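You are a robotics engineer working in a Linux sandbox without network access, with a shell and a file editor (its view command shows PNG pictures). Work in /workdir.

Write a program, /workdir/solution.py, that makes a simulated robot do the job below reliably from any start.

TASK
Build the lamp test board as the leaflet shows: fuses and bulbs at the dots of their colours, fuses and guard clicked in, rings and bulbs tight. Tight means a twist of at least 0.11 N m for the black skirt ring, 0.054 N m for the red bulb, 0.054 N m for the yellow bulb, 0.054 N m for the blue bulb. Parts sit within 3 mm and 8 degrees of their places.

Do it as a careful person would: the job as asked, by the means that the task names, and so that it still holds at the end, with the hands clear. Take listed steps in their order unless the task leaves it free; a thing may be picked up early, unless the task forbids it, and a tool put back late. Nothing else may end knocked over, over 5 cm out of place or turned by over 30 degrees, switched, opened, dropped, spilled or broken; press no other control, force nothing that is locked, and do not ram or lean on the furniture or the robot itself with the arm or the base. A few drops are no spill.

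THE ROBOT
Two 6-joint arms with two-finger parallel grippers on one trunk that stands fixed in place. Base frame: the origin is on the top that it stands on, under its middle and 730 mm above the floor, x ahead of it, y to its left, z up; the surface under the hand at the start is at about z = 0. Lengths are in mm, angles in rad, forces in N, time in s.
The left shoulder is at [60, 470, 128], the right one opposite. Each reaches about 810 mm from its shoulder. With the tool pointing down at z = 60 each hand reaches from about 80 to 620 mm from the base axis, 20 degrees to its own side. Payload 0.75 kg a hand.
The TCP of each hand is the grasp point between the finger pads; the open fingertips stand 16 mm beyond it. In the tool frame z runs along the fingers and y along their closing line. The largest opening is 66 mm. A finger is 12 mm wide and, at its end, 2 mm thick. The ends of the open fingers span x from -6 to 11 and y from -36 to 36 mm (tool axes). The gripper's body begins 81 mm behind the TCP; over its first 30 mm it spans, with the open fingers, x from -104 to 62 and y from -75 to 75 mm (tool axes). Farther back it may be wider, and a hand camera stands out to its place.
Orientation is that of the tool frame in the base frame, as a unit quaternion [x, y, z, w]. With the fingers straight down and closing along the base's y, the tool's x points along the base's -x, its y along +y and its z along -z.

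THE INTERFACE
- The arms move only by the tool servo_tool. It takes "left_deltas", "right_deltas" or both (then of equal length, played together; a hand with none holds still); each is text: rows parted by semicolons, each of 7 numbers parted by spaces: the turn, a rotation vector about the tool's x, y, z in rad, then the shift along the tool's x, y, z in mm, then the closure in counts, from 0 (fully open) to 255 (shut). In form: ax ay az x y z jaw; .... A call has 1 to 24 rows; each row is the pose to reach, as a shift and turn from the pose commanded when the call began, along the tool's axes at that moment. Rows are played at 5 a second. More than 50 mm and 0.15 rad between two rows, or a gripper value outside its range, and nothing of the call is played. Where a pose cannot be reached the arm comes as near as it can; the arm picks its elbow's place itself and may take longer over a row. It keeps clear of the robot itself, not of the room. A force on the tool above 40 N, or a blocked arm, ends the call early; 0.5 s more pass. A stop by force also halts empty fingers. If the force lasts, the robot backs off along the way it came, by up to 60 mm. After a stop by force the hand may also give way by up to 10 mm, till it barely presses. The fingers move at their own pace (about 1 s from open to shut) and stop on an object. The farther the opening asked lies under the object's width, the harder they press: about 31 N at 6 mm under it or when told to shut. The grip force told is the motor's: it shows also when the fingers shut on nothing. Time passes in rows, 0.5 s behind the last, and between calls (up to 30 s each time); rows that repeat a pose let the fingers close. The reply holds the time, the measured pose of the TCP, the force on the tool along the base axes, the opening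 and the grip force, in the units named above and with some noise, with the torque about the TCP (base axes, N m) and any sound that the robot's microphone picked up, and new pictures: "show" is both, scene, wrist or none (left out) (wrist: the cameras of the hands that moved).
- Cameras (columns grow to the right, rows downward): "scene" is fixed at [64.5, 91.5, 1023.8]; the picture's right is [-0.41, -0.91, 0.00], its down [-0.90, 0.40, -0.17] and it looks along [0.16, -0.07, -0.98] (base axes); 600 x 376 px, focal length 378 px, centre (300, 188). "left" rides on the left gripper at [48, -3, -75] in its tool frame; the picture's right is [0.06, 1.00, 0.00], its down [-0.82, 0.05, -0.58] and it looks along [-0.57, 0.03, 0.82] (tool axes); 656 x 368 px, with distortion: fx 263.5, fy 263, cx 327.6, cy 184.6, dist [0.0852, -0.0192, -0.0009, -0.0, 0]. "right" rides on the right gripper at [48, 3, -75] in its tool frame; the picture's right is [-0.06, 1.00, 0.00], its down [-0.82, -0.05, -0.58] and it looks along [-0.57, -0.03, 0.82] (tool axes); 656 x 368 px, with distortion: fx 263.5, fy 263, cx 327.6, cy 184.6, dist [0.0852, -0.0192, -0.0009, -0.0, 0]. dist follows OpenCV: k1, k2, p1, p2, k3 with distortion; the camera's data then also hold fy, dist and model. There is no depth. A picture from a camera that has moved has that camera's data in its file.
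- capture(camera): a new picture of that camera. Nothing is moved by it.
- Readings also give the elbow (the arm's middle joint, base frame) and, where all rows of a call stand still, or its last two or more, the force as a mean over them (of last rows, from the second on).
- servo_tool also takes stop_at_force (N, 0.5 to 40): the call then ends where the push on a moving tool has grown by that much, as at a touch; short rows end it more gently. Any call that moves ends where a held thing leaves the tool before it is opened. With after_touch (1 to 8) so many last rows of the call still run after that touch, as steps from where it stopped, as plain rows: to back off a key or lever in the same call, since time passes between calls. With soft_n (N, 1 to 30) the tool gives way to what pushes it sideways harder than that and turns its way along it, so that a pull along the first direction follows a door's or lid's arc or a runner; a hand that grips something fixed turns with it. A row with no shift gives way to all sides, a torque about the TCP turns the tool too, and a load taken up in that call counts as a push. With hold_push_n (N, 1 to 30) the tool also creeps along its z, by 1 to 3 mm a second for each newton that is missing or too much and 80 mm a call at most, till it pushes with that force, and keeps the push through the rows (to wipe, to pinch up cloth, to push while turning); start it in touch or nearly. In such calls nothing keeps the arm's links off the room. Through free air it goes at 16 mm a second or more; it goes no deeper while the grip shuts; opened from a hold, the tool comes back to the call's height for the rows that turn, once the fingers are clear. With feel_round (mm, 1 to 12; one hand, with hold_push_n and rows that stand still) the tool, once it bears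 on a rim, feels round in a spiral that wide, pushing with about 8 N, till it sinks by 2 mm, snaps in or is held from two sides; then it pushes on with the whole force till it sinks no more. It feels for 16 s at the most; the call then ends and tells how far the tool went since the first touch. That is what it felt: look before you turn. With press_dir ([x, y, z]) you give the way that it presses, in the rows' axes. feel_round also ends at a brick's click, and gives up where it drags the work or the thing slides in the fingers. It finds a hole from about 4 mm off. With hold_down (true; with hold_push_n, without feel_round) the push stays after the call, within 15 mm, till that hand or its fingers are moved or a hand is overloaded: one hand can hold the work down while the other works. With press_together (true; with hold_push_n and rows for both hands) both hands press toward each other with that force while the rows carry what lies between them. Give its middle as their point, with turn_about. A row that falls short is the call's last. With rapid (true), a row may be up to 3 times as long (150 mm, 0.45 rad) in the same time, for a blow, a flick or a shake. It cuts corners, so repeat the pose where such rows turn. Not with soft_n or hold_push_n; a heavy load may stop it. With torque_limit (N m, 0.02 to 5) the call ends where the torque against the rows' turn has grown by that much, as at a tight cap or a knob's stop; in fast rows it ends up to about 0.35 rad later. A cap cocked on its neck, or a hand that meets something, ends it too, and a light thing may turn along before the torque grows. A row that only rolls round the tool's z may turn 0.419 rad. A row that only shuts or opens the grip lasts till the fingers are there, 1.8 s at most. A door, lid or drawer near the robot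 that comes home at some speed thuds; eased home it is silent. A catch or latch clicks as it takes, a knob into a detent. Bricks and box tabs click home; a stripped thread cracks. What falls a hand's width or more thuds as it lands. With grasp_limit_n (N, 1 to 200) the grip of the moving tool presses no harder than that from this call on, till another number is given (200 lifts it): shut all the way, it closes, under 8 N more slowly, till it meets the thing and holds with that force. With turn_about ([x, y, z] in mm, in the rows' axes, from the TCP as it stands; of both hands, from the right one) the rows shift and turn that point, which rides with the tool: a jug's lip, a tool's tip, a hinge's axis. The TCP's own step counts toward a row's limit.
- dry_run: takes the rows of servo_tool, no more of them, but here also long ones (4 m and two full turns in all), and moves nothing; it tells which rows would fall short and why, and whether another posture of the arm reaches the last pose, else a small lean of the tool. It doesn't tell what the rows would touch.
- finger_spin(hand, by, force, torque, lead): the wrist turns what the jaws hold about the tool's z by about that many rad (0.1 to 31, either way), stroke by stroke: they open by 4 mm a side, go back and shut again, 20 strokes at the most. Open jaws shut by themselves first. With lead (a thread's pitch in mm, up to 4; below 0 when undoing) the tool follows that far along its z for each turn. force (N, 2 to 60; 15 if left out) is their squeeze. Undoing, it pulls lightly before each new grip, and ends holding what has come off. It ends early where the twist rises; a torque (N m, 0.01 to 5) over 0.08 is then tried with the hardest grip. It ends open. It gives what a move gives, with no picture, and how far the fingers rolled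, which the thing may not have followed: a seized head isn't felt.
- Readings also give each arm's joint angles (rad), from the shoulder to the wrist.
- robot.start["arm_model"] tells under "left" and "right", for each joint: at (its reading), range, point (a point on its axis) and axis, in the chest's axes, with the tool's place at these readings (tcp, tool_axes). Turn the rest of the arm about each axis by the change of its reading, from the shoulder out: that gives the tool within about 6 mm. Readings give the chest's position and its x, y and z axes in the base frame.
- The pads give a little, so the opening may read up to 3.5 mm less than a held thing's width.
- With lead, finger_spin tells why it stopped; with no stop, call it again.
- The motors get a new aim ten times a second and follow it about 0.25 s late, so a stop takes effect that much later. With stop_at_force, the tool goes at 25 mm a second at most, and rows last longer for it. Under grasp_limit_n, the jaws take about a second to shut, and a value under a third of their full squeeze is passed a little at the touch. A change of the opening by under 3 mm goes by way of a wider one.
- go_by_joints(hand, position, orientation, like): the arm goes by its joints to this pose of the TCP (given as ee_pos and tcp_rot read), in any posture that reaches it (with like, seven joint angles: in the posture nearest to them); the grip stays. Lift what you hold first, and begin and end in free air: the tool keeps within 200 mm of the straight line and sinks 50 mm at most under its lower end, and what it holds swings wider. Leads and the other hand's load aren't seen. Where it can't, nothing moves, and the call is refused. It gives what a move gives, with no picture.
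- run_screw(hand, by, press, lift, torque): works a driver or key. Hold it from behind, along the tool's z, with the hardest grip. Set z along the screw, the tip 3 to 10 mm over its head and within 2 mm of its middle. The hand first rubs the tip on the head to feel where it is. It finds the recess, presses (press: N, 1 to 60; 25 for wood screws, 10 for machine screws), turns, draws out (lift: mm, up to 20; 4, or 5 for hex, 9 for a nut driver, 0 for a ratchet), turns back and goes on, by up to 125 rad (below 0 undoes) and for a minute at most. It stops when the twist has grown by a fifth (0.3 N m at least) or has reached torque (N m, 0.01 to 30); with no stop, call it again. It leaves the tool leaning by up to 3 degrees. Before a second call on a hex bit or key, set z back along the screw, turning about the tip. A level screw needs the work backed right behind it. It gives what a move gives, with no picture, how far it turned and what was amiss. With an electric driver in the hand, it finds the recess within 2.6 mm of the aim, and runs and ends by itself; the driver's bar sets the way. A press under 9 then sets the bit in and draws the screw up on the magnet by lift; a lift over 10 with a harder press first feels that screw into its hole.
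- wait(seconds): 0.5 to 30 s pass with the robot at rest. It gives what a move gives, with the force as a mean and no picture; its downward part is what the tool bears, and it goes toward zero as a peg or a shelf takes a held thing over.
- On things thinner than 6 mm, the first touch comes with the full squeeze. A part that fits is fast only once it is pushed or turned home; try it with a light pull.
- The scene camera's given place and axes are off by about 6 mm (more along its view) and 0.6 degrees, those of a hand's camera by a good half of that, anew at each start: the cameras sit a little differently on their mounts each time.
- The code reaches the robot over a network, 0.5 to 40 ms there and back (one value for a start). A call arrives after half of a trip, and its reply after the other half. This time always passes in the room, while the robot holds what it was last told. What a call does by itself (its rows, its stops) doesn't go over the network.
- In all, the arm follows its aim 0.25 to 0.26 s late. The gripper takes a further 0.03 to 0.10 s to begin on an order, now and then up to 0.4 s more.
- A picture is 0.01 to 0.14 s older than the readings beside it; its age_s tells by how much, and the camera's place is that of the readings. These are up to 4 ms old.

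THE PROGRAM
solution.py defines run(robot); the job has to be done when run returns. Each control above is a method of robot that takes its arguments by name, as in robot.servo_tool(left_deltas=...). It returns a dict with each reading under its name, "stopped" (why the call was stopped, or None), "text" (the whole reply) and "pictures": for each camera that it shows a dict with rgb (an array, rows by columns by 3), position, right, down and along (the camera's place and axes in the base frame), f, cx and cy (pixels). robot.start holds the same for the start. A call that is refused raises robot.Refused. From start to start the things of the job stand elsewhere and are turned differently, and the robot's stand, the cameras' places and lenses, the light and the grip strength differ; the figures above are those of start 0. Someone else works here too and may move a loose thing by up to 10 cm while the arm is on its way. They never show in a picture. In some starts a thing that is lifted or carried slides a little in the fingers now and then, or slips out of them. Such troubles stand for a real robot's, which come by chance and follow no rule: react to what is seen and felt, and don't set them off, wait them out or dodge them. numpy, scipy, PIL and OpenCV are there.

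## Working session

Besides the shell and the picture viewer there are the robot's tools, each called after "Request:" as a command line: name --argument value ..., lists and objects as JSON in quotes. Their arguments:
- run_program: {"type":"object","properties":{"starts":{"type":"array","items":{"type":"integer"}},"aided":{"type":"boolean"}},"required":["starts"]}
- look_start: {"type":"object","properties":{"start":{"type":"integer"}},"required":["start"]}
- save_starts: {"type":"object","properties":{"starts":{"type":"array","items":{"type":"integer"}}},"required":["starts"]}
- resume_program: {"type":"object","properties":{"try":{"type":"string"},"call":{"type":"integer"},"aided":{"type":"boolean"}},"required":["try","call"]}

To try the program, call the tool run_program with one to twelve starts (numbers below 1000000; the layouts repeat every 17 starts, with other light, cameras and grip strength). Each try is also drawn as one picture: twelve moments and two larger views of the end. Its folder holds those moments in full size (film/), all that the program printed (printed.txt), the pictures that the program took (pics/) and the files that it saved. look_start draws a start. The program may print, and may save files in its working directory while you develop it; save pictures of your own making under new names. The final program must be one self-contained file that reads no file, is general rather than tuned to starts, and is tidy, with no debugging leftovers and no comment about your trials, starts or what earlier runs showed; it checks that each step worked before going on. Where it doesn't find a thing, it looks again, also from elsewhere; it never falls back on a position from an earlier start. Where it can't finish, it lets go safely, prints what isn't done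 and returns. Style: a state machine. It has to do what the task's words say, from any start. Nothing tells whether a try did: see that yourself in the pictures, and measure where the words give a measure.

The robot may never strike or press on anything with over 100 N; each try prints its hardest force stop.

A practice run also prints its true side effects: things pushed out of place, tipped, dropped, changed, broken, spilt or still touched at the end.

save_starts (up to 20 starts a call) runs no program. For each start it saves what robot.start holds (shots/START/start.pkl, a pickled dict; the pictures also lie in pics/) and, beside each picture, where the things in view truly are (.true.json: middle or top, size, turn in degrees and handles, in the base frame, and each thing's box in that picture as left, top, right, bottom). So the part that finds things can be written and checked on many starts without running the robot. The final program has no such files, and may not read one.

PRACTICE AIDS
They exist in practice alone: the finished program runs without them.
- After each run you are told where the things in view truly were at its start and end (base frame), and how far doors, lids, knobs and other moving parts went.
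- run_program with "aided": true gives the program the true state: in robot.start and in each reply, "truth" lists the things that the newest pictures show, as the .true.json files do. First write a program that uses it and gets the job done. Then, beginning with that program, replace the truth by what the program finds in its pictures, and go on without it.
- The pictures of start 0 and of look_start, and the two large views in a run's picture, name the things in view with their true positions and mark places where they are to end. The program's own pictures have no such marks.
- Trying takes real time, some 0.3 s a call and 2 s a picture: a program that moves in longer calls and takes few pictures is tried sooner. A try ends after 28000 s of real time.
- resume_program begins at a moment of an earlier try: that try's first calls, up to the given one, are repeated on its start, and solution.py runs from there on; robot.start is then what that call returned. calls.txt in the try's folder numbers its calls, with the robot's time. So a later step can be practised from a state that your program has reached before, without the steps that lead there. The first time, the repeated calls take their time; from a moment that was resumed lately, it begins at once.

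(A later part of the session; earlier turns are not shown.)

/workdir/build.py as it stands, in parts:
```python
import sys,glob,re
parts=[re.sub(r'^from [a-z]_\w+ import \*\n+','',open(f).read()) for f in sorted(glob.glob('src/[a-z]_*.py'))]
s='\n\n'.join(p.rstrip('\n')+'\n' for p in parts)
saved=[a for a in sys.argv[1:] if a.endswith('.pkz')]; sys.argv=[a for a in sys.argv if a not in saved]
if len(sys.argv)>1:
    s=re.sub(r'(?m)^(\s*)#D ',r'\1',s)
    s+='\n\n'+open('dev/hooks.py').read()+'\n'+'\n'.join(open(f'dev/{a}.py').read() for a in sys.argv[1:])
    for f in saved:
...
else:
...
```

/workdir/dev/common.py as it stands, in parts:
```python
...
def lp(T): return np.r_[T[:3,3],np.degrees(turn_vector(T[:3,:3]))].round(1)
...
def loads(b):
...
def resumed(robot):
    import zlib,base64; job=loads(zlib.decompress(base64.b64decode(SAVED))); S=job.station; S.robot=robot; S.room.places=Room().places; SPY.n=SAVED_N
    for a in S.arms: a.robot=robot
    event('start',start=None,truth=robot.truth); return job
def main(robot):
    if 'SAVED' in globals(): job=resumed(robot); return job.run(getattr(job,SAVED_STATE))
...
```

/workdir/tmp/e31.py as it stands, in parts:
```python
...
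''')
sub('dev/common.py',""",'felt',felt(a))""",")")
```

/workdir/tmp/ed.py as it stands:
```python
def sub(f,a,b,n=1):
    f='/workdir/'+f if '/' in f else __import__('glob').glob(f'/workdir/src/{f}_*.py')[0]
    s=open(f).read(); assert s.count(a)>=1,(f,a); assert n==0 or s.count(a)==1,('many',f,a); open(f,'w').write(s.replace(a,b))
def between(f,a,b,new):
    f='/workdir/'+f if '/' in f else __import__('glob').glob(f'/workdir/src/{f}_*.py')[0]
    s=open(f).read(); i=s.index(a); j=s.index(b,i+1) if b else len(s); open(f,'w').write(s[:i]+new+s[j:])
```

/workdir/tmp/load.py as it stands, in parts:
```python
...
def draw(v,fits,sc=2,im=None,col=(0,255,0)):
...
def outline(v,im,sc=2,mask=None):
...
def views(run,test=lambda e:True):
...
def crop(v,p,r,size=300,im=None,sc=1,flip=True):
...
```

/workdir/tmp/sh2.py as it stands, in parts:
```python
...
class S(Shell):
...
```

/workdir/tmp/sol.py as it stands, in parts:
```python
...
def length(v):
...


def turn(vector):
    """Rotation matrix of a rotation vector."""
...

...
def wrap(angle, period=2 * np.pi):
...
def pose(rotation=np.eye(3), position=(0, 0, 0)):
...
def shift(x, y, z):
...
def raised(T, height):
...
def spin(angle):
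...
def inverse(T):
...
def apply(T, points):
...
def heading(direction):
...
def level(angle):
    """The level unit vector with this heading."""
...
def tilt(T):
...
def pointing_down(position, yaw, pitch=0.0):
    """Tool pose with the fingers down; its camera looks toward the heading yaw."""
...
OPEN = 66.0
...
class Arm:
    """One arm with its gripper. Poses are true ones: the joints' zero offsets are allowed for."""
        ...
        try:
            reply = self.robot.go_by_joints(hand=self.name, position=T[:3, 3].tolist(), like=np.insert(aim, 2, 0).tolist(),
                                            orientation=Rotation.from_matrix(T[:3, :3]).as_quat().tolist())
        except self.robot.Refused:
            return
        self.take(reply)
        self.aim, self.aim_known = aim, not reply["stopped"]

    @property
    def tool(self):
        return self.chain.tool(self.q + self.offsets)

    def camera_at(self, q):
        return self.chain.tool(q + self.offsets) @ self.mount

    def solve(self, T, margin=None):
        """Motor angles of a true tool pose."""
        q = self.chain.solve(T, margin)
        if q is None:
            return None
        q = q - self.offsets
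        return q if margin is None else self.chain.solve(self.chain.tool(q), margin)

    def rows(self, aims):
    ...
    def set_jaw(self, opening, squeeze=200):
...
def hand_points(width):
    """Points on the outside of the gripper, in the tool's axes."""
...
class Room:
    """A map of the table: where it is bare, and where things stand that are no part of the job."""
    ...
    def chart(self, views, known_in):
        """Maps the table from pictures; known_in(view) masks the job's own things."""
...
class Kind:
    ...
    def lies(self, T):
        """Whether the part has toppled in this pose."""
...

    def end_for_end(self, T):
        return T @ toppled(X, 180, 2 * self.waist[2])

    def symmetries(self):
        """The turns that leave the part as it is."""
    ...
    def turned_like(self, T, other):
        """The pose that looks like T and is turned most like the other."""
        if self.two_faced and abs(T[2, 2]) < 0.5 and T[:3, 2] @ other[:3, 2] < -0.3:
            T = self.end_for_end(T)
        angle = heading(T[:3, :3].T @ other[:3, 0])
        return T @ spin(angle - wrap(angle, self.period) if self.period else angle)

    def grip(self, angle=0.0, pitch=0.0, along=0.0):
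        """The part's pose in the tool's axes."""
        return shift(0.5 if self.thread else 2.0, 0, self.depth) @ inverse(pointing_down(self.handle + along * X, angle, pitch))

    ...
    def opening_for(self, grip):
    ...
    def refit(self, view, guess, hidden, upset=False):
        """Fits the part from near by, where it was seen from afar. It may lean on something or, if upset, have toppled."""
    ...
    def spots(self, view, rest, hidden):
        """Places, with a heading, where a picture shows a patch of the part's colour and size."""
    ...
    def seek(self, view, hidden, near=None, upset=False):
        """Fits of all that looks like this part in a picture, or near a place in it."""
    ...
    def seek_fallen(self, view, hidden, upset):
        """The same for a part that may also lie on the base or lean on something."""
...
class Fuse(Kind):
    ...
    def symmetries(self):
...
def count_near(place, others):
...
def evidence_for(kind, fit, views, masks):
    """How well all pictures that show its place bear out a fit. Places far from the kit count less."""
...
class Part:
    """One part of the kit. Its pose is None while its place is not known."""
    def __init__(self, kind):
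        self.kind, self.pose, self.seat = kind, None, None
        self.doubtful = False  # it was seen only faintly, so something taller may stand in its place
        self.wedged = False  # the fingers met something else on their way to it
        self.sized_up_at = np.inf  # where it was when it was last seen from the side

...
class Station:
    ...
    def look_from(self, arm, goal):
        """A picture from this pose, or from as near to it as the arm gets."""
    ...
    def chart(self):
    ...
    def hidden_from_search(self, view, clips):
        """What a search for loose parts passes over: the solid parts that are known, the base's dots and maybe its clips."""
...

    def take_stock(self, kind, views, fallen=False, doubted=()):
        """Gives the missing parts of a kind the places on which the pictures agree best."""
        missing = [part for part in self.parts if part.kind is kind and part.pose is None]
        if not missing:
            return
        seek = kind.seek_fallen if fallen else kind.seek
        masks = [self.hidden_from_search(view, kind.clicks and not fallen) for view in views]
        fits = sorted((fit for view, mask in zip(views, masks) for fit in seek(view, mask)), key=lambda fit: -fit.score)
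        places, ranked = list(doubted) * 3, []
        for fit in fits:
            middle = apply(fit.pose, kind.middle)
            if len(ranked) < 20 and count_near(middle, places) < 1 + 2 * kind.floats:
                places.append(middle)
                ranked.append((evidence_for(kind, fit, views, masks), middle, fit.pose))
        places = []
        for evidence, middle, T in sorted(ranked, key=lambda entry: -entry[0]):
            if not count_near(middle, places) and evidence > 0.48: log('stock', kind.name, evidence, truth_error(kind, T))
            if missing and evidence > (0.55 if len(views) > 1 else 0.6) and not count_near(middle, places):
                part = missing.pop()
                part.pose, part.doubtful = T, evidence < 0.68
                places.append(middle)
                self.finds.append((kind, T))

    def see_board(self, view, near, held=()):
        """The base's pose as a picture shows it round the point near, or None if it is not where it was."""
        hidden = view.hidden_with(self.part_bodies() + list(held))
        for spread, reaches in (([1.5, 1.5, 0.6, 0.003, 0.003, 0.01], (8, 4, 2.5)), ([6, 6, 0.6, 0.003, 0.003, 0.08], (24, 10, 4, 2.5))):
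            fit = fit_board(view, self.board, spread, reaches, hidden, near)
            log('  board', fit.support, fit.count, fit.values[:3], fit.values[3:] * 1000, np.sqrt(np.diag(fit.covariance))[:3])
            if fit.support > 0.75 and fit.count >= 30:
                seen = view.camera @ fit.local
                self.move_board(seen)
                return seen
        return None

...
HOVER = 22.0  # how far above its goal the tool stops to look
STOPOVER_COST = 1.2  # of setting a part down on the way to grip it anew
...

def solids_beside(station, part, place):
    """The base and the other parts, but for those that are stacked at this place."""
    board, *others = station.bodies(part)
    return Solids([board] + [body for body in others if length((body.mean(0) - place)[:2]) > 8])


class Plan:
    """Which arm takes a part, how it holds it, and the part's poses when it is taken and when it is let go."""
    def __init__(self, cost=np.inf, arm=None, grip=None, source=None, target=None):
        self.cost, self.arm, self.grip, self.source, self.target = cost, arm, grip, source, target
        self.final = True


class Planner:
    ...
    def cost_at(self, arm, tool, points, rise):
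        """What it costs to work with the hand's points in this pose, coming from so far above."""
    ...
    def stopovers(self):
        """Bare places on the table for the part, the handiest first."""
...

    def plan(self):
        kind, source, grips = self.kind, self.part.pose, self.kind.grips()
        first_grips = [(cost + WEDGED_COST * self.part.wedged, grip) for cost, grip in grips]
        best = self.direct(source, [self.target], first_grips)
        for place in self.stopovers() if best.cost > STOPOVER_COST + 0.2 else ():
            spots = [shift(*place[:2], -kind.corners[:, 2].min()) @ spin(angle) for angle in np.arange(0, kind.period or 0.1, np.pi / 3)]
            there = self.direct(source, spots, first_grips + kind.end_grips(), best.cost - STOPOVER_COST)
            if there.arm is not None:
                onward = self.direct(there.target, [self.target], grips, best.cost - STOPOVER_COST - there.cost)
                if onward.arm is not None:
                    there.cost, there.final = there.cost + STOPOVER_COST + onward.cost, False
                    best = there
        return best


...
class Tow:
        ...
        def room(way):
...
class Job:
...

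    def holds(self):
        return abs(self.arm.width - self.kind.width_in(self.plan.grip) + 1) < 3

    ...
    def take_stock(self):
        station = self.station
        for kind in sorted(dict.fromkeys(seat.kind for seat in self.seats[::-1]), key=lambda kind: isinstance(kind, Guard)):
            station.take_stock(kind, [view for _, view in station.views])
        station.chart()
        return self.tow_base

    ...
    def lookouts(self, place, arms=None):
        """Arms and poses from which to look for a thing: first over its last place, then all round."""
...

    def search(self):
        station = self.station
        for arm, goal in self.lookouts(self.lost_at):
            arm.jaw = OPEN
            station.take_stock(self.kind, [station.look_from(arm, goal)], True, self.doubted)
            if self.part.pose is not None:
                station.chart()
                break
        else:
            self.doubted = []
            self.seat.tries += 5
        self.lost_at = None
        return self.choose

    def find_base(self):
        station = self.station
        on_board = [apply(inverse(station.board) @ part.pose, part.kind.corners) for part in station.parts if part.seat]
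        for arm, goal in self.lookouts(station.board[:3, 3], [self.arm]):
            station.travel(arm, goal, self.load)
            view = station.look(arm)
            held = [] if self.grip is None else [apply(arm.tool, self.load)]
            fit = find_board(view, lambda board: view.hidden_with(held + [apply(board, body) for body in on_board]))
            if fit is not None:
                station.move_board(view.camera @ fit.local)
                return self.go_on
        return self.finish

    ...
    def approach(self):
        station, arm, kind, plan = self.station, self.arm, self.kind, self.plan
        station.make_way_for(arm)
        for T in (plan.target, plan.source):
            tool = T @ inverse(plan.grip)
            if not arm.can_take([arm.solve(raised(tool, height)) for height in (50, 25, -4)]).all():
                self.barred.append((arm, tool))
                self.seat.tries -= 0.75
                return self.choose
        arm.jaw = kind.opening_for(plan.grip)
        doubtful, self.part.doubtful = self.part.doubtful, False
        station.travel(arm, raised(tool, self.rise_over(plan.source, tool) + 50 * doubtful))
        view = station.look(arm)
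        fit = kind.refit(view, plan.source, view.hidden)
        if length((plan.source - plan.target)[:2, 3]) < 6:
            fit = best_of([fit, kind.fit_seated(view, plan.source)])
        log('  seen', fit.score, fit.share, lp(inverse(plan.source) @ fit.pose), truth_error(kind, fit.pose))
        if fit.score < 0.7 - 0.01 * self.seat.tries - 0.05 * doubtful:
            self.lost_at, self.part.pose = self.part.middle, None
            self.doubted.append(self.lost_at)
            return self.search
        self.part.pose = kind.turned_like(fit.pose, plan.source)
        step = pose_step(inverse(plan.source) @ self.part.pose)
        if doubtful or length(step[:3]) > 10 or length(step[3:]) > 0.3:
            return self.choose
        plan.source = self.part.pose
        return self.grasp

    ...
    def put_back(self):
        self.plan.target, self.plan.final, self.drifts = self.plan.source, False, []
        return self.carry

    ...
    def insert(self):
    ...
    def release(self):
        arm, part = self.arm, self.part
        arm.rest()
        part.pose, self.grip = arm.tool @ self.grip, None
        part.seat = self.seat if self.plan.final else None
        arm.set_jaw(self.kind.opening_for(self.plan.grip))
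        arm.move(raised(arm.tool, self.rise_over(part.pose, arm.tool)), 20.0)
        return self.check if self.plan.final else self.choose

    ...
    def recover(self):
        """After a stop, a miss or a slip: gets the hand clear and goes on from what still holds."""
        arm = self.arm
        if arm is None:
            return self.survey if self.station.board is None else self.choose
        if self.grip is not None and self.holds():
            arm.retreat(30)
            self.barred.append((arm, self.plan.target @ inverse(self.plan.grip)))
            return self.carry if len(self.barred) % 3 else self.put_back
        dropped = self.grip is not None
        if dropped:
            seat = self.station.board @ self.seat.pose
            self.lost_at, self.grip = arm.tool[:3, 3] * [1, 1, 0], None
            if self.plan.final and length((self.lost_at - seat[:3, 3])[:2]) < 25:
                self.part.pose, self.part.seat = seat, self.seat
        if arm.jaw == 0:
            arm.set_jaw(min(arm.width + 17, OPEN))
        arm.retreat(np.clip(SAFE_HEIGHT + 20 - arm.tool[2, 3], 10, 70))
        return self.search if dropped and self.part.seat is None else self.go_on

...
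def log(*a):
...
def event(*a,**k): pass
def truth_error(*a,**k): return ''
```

View /workdir/tmp/a.png

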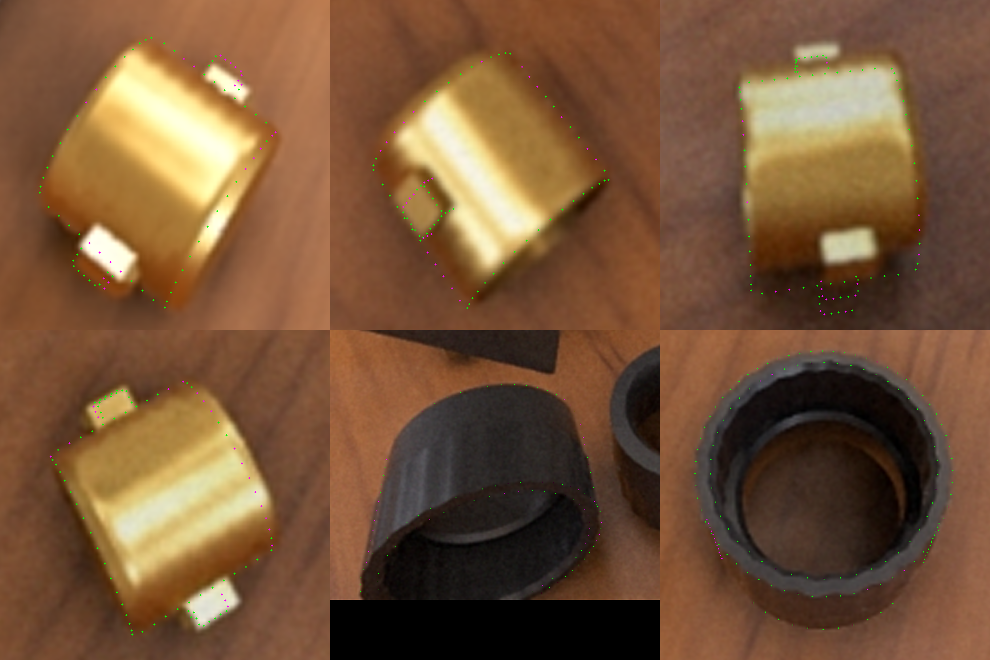

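```bash
cd /workdir/tmp; cat > e62.py <<'E'
from ed import *
between('g','''        if self.two_faced and abs(T[2, 2]) < 0.5 and''','    def grip(self','''        on_side = self.two_faced and abs(T[2, 2]) < 0.5
        if on_side and T[:3, 2] @ other[:3, 2] < -0.3:
            T = self.end_for_end(T)
        angle = heading(T[:3, :3].T @ other[:3, 0])
        return T @ spin(angle - wrap(angle, self.period) if self.period and not on_side else angle)

''')
# ---- station
sub('h','''        self.wedged = False ''','''        self.upset = False  # it may have toppled
        self.wedged = False ''')
between('h','    def take_stock','    def see_board','''    def candidates(self, kind, views, lost=None, doubted=()):
        """Evidence, middle and pose of all that looks like this kind of part, or like this lost one."""
        masks = [self.hidden_from_search(view, kind.clicks and lost is None) for view in views]
        fits = [fit for view, mask in zip(views, masks)
                for fit in (kind.seek(view, mask) if lost is None else kind.seek_fallen(view, mask, lost.upset))]
        places, found = list(doubted) * 3, []
        for fit in sorted(fits, key=lambda fit: -fit.score):
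            middle = apply(fit.pose, kind.middle)
            if len(found) < 20 and count_near(middle, places) < 1 + 2 * kind.floats:
                places.append(middle)
                found.append((evidence_for(kind, fit, views, masks), middle, fit.pose))
        return found

    def locate(self, part, evidence, T):
        #D log('stock', part.kind.name, evidence, truth_error(part.kind, T), np.degrees(tilt(T)))
        part.pose, part.doubtful = T, evidence < 0.68
        self.finds.append((part.kind, T))

    def take_stock(self, kind):
        """Gives the parts of a kind the places on which the survey's pictures agree best."""
        missing, places = [part for part in self.parts if part.kind is kind and part.pose is None], []
        for evidence, middle, T in sorted(self.candidates(kind, [view for _, view in self.views]), key=lambda entry: -entry[0]):
            if missing and evidence > 0.55 and not count_near(middle, places):
                self.locate(missing.pop(), evidence, T)
                places.append(middle)

''')
# ---- planner
sub('i','''        self.final = True
''','''        self.final = True
        self.outcome = None  # the pose into which a toppled part falls once it is tipped and let go
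''')
sub('i','''def solids_beside''','''def opening_round(kind, grip):
    """An opening that clears the whole part in this grip."""
    return min(np.ptp(apply(grip, kind.corners)[:, 1]) + 16, OPEN)


def solids_beside''')
sub('i','''    def plan(self):
        kind, source, grips = self.kind, self.part.pose, self.kind.grips()
''','''    def holds_across(self):
        """Cost, arm, hinge and grip of the best ways to take a toppled part with fingers that lean against its coming turn."""
        kind, source, options = self.kind, self.part.pose, []
        hinges = [np.cross(source[:3, 2], Z)] if tilt(source) < 2.6 else [(source @ same)[:3, 0] for same in kind.symmetries()]
        for arm, hinge, lean, side in itertools.product(self.station.arms, map(heading, hinges), (0.7, 0.55, 0.35), (1, -1)):
            tool = (pose(turn(-level(hinge) * lean), apply(source, kind.waist))
                    @ pointing_down(0 * Z, hinge + side * np.pi / 2) @ shift(-2, 0, -9))
            grip = inverse(tool) @ source
            options.append((self.cost_at(arm, tool, hand_points(opening_round(kind, grip)), 50) - lean / 2, arm, level(hinge), grip))
        return sorted(options, key=lambda option: option[0])[:8]

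    def righting(self):
        """The cheapest plan that tips a toppled part by about a quarter turn toward its feet, over bare table."""
        kind, source, best, places = self.kind, self.part.pose, Plan(), self.stopovers()
        swings = np.minimum((1.5, 1.3, 1.1), tilt(source))
        for taking, arm, hinge, grip in self.holds_across():
            points = hand_points(opening_round(kind, grip))
            for swing, place, angle in itertools.product(swings, places, np.arange(12) * np.pi / 6):
                cost = STOPOVER_COST + taking + 3 * (swings[0] - swing) ** 2
                if cost >= best.cost:
                    break
                target, outcome = (kind.set_down(spin(angle) @ pose(turn(hinge * by)) @ source, place)
                                   for by in (swing, tilt(source) - np.pi / 2 * (tilt(source) > 2.6)))
                fall = max(4 - (apply(target @ inverse(grip), points)[:, 2] + 0.1 * points[:, 2]).min(), 0)
                cost += 0.05 * fall + self.cost_at(arm, raised(target, fall) @ inverse(grip), points, kind.entry + HOVER)
                if cost < best.cost:
                    best = Plan(cost, arm, grip, source, raised(target, fall))
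                    best.final, best.outcome = False, outcome
        return best

    def plan(self):
        kind, source, grips = self.kind, self.part.pose, self.kind.grips()
        if kind.lies(source):
            return self.righting()
''')
sub('i','''            spots = [shift(*place[:2], -kind.corners[:, 2].min()) @ spin(angle) for angle''','''            spots = [kind.set_down(spin(angle), place) for angle''')
sub('g','''    def end_for_end''','''    def set_down(self, T, place):
        """The pose, turned like this one, in which the part touches the table with its middle over a place."""
        return shift(*(place - apply(T, self.middle))[:2], -apply(T, self.corners)[:, 2].min()) @ T

    def end_for_end''')
# ---- job
sub('j','''    def holds(self):
        return abs(''','''    @property
    def opening(self):
        return self.kind.opening_for(self.plan.grip) if self.plan.outcome is None else opening_round(self.kind, self.plan.grip)

    def holds(self):
        if self.plan.outcome is not None:
            return 20 < self.arm.width < self.opening - 3
        return abs(''')
sub('j','''station.take_stock(kind, [view for _, view in station.views])''','''station.take_stock(kind)''')
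between('j','    def search(self):','    def find_base','''    def search(self):
        """Looks for a lost part. The longer that takes, the fainter the find that is followed up."""
        station, part, found = self.station, self.part, []

        def merit(entry):
            return entry[0] - (0 if self.lost_at is None else min(length((entry[1] - self.lost_at)[:2]) / 3000, 0.06))

        for count, (arm, goal) in enumerate(self.lookouts(self.lost_at)):
            arm.jaw = OPEN
            found += station.candidates(self.kind, [station.look_from(arm, goal)], part, self.doubted)
            evidence, _, T = max(found, key=merit, default=(0, None, None))
            #D log('  found', [(round(e, 2), m.round()) for e, m, _ in sorted(found, key=merit)[-3:]])
            if evidence > max(0.7 - 0.03 * count, 0.6):
                station.locate(part, evidence, T)
                station.chart()
                break
        else:
            self.doubted, part.upset = [], True
            self.seat.tries += 5
        self.lost_at = None
        return self.choose

''')
sub('j','arm.jaw = kind.opening_for(plan.grip)','arm.jaw = self.opening')
sub('j','fit = kind.refit(view, plan.source, view.hidden)','fit = kind.refit(view, plan.source, view.hidden, self.part.upset)')
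sub('j','''0.01 * self.seat.tries - 0.05 * doubtful:''','''0.01 * self.seat.tries - 0.05 * (doubtful or kind.lies(fit.pose)):''')
sub('j','''        part.pose, self.grip = arm.tool @ self.grip, None
''','''        part.pose, self.grip = arm.tool @ self.grip if self.plan.outcome is None else self.plan.outcome, None
''')
sub('j','arm.set_jaw(self.kind.opening_for(self.plan.grip))','arm.set_jaw(self.opening)')
sub('j','''        self.plan.target, self.plan.final, self.drifts = self.plan.source, False, []
''','''        plan = self.plan
        plan.target, plan.final, self.drifts = plan.source, False, []
        plan.outcome = None if plan.outcome is None else plan.source
''')
sub('j','''            self.lost_at, self.grip = arm.tool[:3, 3] * [1, 1, 0], None
''','''            self.lost_at, self.grip, self.part.upset = arm.tool[:3, 3] * [1, 1, 0], None, True
''')
sub('j',"lp(inverse(plan.source) @ fit.pose), truth_error(kind, fit.pose))","lp(inverse(plan.source) @ fit.pose), truth_error(kind, fit.pose), np.degrees(tilt(fit.pose)))")
E
python3 e62.py; cd ..; cat tmp/pl.py | head -30; ls runs/028_start107/*.pkz | sed 's/.*state_//' | sort -n | tr '\n' ' '; for s in 103 104 105 106 111 112 113; do echo; echo -n "$s: "; ls runs/028_start$s/*recover.pkz | sed 's/.*state_//' | sort -n | tr '\n' ' '; done
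```

```text
# offline planner test: teleports parts through the whole job from each run's first 'choose' state
import sys,glob,os,zlib,time,re; os.makedirs('tmp/w',exist_ok=True); R=[os.path.abspath(r) for a in sys.argv[1:] for r in sorted(glob.glob(f'runs/{a}'))]
sys.path[:0]=['/workdir','/workdir/tmp']; from load import events,alltruth,same; os.chdir('tmp/w'); import solution as s, numpy as np
s.log=lambda *a:None; s.Arm.can_take=lambda self,p:np.ones(len(p),bool)
for r in R:
    f=min(glob.glob(r+'/state_*_choose.pkz'),key=lambda f:int(f.split('_')[-2])); old=s.loads(zlib.decompress(open(f,'rb').read())); job=old; S=job.station; S.room.places=s.Room().places
    T=alltruth(events(r),60); out=''; t0=time.time()
    for p in S.parts:
        for k,v in vars(s.Part(p.kind)).items(): vars(p).setdefault(k,v)
        if p.pose is None: out+=f' MISSING {p.kind.name}'
    while True:
        n=job.choose().__name__
        if n=='size_up': job.part.sized_up_at=job.part.middle; continue
        if n!='approach': out+=' '+n; break
        P=job.plan; out+=f" {job.kind.name.split()[-1][:2]}:{P.arm.name[0]}{P.cost:.1f}"+(f"p{np.arccos(-P.grip[2,2]):.2f}" if P.grip[2,2]>-.99 else '')+('' if P.final else f'@{P.target[0,3]:.0f},{P.target[1,3]:.0f}')
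        job.part.pose=P.target
        if P.final:
            job.part.seat=job.seat; job.seat.done=True
            if job.kind.thread: out+=f'/{max(s.Sweep(S,a,job.part).span for a in S.arms):.0f}'
    print(r[-7:],f'{time.time()-t0:.0f}s',out)
57_choose.pkz 71_recover.pkz 73_search.pkz 76_choose.pkz 91_recover.pkz 93_check.pkz 102_search.pkz 104_choose.pkz 109_choose.pkz 132_check.pkz 133_choose.pkz 145_recover.pkz 147_search.pkz 182_choose.pkz 187_choose.pkz 191_search.pkz 226_choose.pkz 230_search.pkz 234_choose.pkz 238_choose.pkz 242_search.pkz 297_choose.pkz 297_search.pkz 324_choose.pkz 
103: 238_recover.pkz 257_recover.pkz 267_recover.pkz 347_recover.pkz 357_recover.pkz 367_recover.pkz 377_recover.pkz 
104: 69_recover.pkz 223_recover.pkz 288_recover.pkz 332_recover.pkz 380_recover.pkz 623_recover.pkz 
105: 69_recover.pkz 85_recover.pkz 263_recover.pkz 306_recover.pkz 527_recover.pkz 
106: 70_recover.pkz 168_recover.pkz 274_recover.pkz 292_recover.pkz 441_recover.pkz 
111: 73_recover.pkz 112_recover.pkz 278_recover.pkz 329_recover.pkz 369_recover.pkz 388_recover.pkz 
112: 306_recover.pkz 
113: 93_recover.pkz 273_recover.pkz 289_recover.pkz 352_recover.pkz 
```

```bash
cd /workdir
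python3 - <<'E'
import sys; sys.path.insert(0,'tmp')
from ed import *
sub('dev/common.py',"    for a in S.arms: a.robot=robot\n    event(","    for a in S.arms: a.robot=robot\n    upgrade(job)\n    event(")
open('dev/common.py','a').write('''def upgrade(job):
    for p in job.station.parts:
        for k,v in vars(Part(p.kind)).items(): vars(p).setdefault(k,v)
    if job.plan: vars(job.plan).setdefault('outcome',None)
''')
E
python3 build.py common t10; cat > tmp/st.py <<'E'
# offline helpers: state(run,name) -> job (needs a dev build)
import sys,glob,os,zlib,time; os.makedirs('/workdir/tmp/w',exist_ok=True)
sys.path[:0]=['/workdir','/workdir/tmp']; from load import *
os.chdir('/workdir/tmp/w'); import solution as s; os.chdir('/workdir')
s.log=lambda *a:None; s.Arm.can_take=lambda self,p:np.ones(len(p),bool)
def state(run,name):
    job=s.loads(zlib.decompress(open(f'runs/{run}/state_{name}.pkz','rb').read())); job.station.room.places=s.Room().places; s.upgrade(job); return job
E
cat > tmp/f1.py <<'E'
from st import *
job=state('028_start107','147_search'); S=job.station; k=job.kind; ims=[]
for v in views('runs/028_start107',lambda e:e['pic'] in(40,41,42)):
    m=S.hidden_from_search(v,False); print([ (p.round(),round(a,1)) for p,a in k.spots(v,k.rests[0][0],m)][:4]); 
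    f=k.fit(v,shift(389,-72,3)@spin(np.pi/2),hidden=m); print(' direct',f.support,f.score,f.share,lp(f.pose)); print(' cand',[(round(e,2),p.round()) for e,p,_ in S.candidates(k,[v],job.part)])
    ims.append(crop(v,np.array([389,-72,3.]),50,330,outline(v,draw(v,[f],4),4,m),4))
cv2.imwrite('tmp/a.png',np.hstack(ims))
E
rm -f tmp/a.png; python3 tmp/f1.py
```

```text
2603 lines
[(array([657., 211.,  11.]), np.float64(0.0)), (array([676., 225.,  11.]), np.float64(0.0)), (array([393., -69.,  11.]), np.float64(0.0))]
 direct 0.6716776730416595 0.5392791194030931 1.0 [388.6 -72.1   7.6   0.   -0.   89.5]
 cand [(np.float64(0.52), array([393., -73.,  11.])), (np.float64(0.52), array([393., -73.,  11.])), (np.float64(0.47), array([620., 181.,  41.])), (np.float64(0.41), array([674., 227.,   9.]))]
[(array([387., -70.,  11.]), np.float64(0.0))]
 direct 0.6286504003736708 0.6286504003736708 0.5340909090909091 [389.  -71.7   4.7  -0.    0.   89.7]
 cand []
[(array([ 428., -394.,   11.]), np.float64(0.0)), (array([ 404., -396.,   11.]), np.float64(0.0)), (array([ 402., -369.,   11.]), np.float64(0.0)), (array([392., -70.,  11.]), np.float64(0.0))]
 direct 0.441420931870273 0.1675066118407094 1.0 [388.7 -72.    5.   -0.1   0.1  97. ]
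 cand [(np.float64(0.57), array([ 424., -375.,   20.])), (np.float64(0.52), array([395., -74.,   4.])), (np.float64(0.51), array([ 397., -365.,   29.]))]
```

View /workdir/tmp/a.png

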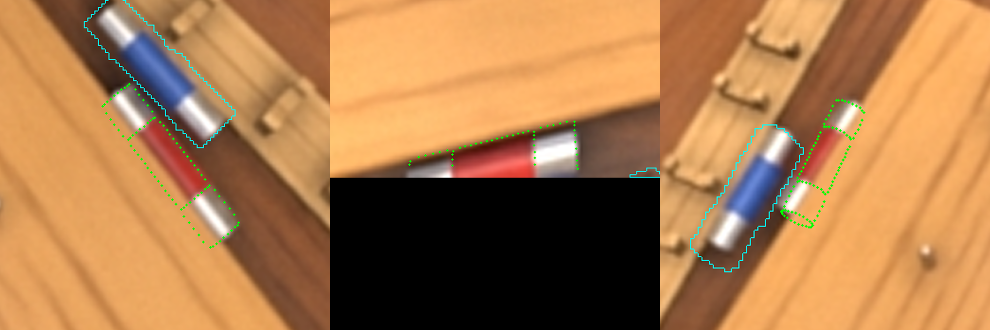

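```bash
cd /workdir && ls && ls keep runs | tail -40 && wc -l src/* solution.py
```

```text
build.py
dev
keep
log.txt
pics
runs
shots
solution.py
src
start0
tmp
025_start78
025_start79
025_start81
025_start83
025_start84
025_start85
025_start97
026_start86
026_start87
026_start88
026_start89
026_start90
026_start91
026_start92
026_start93
026_start94
026_start95
026_start96
027_start100
027_start101
027_start114
027_start115
027_start116
027_start117
027_start118
027_start119
027_start136
027_start98
027_start99
028_start103
028_start104
028_start105
028_start106
028_start107
028_start108
028_start110
028_start111
028_start112
028_start113
x021_start54
    94 src/a_geom.py
   332 src/b_view.py
   317 src/c_arm.py
    46 src/d_fingers.py
   112 src/e_board.py
    94 src/f_room.py
   432 src/g_parts.py
   256 src/h_station.py
   203 src/i_plan.py
   607 src/j_job.py
  2602 solution.py
  5095 total
```

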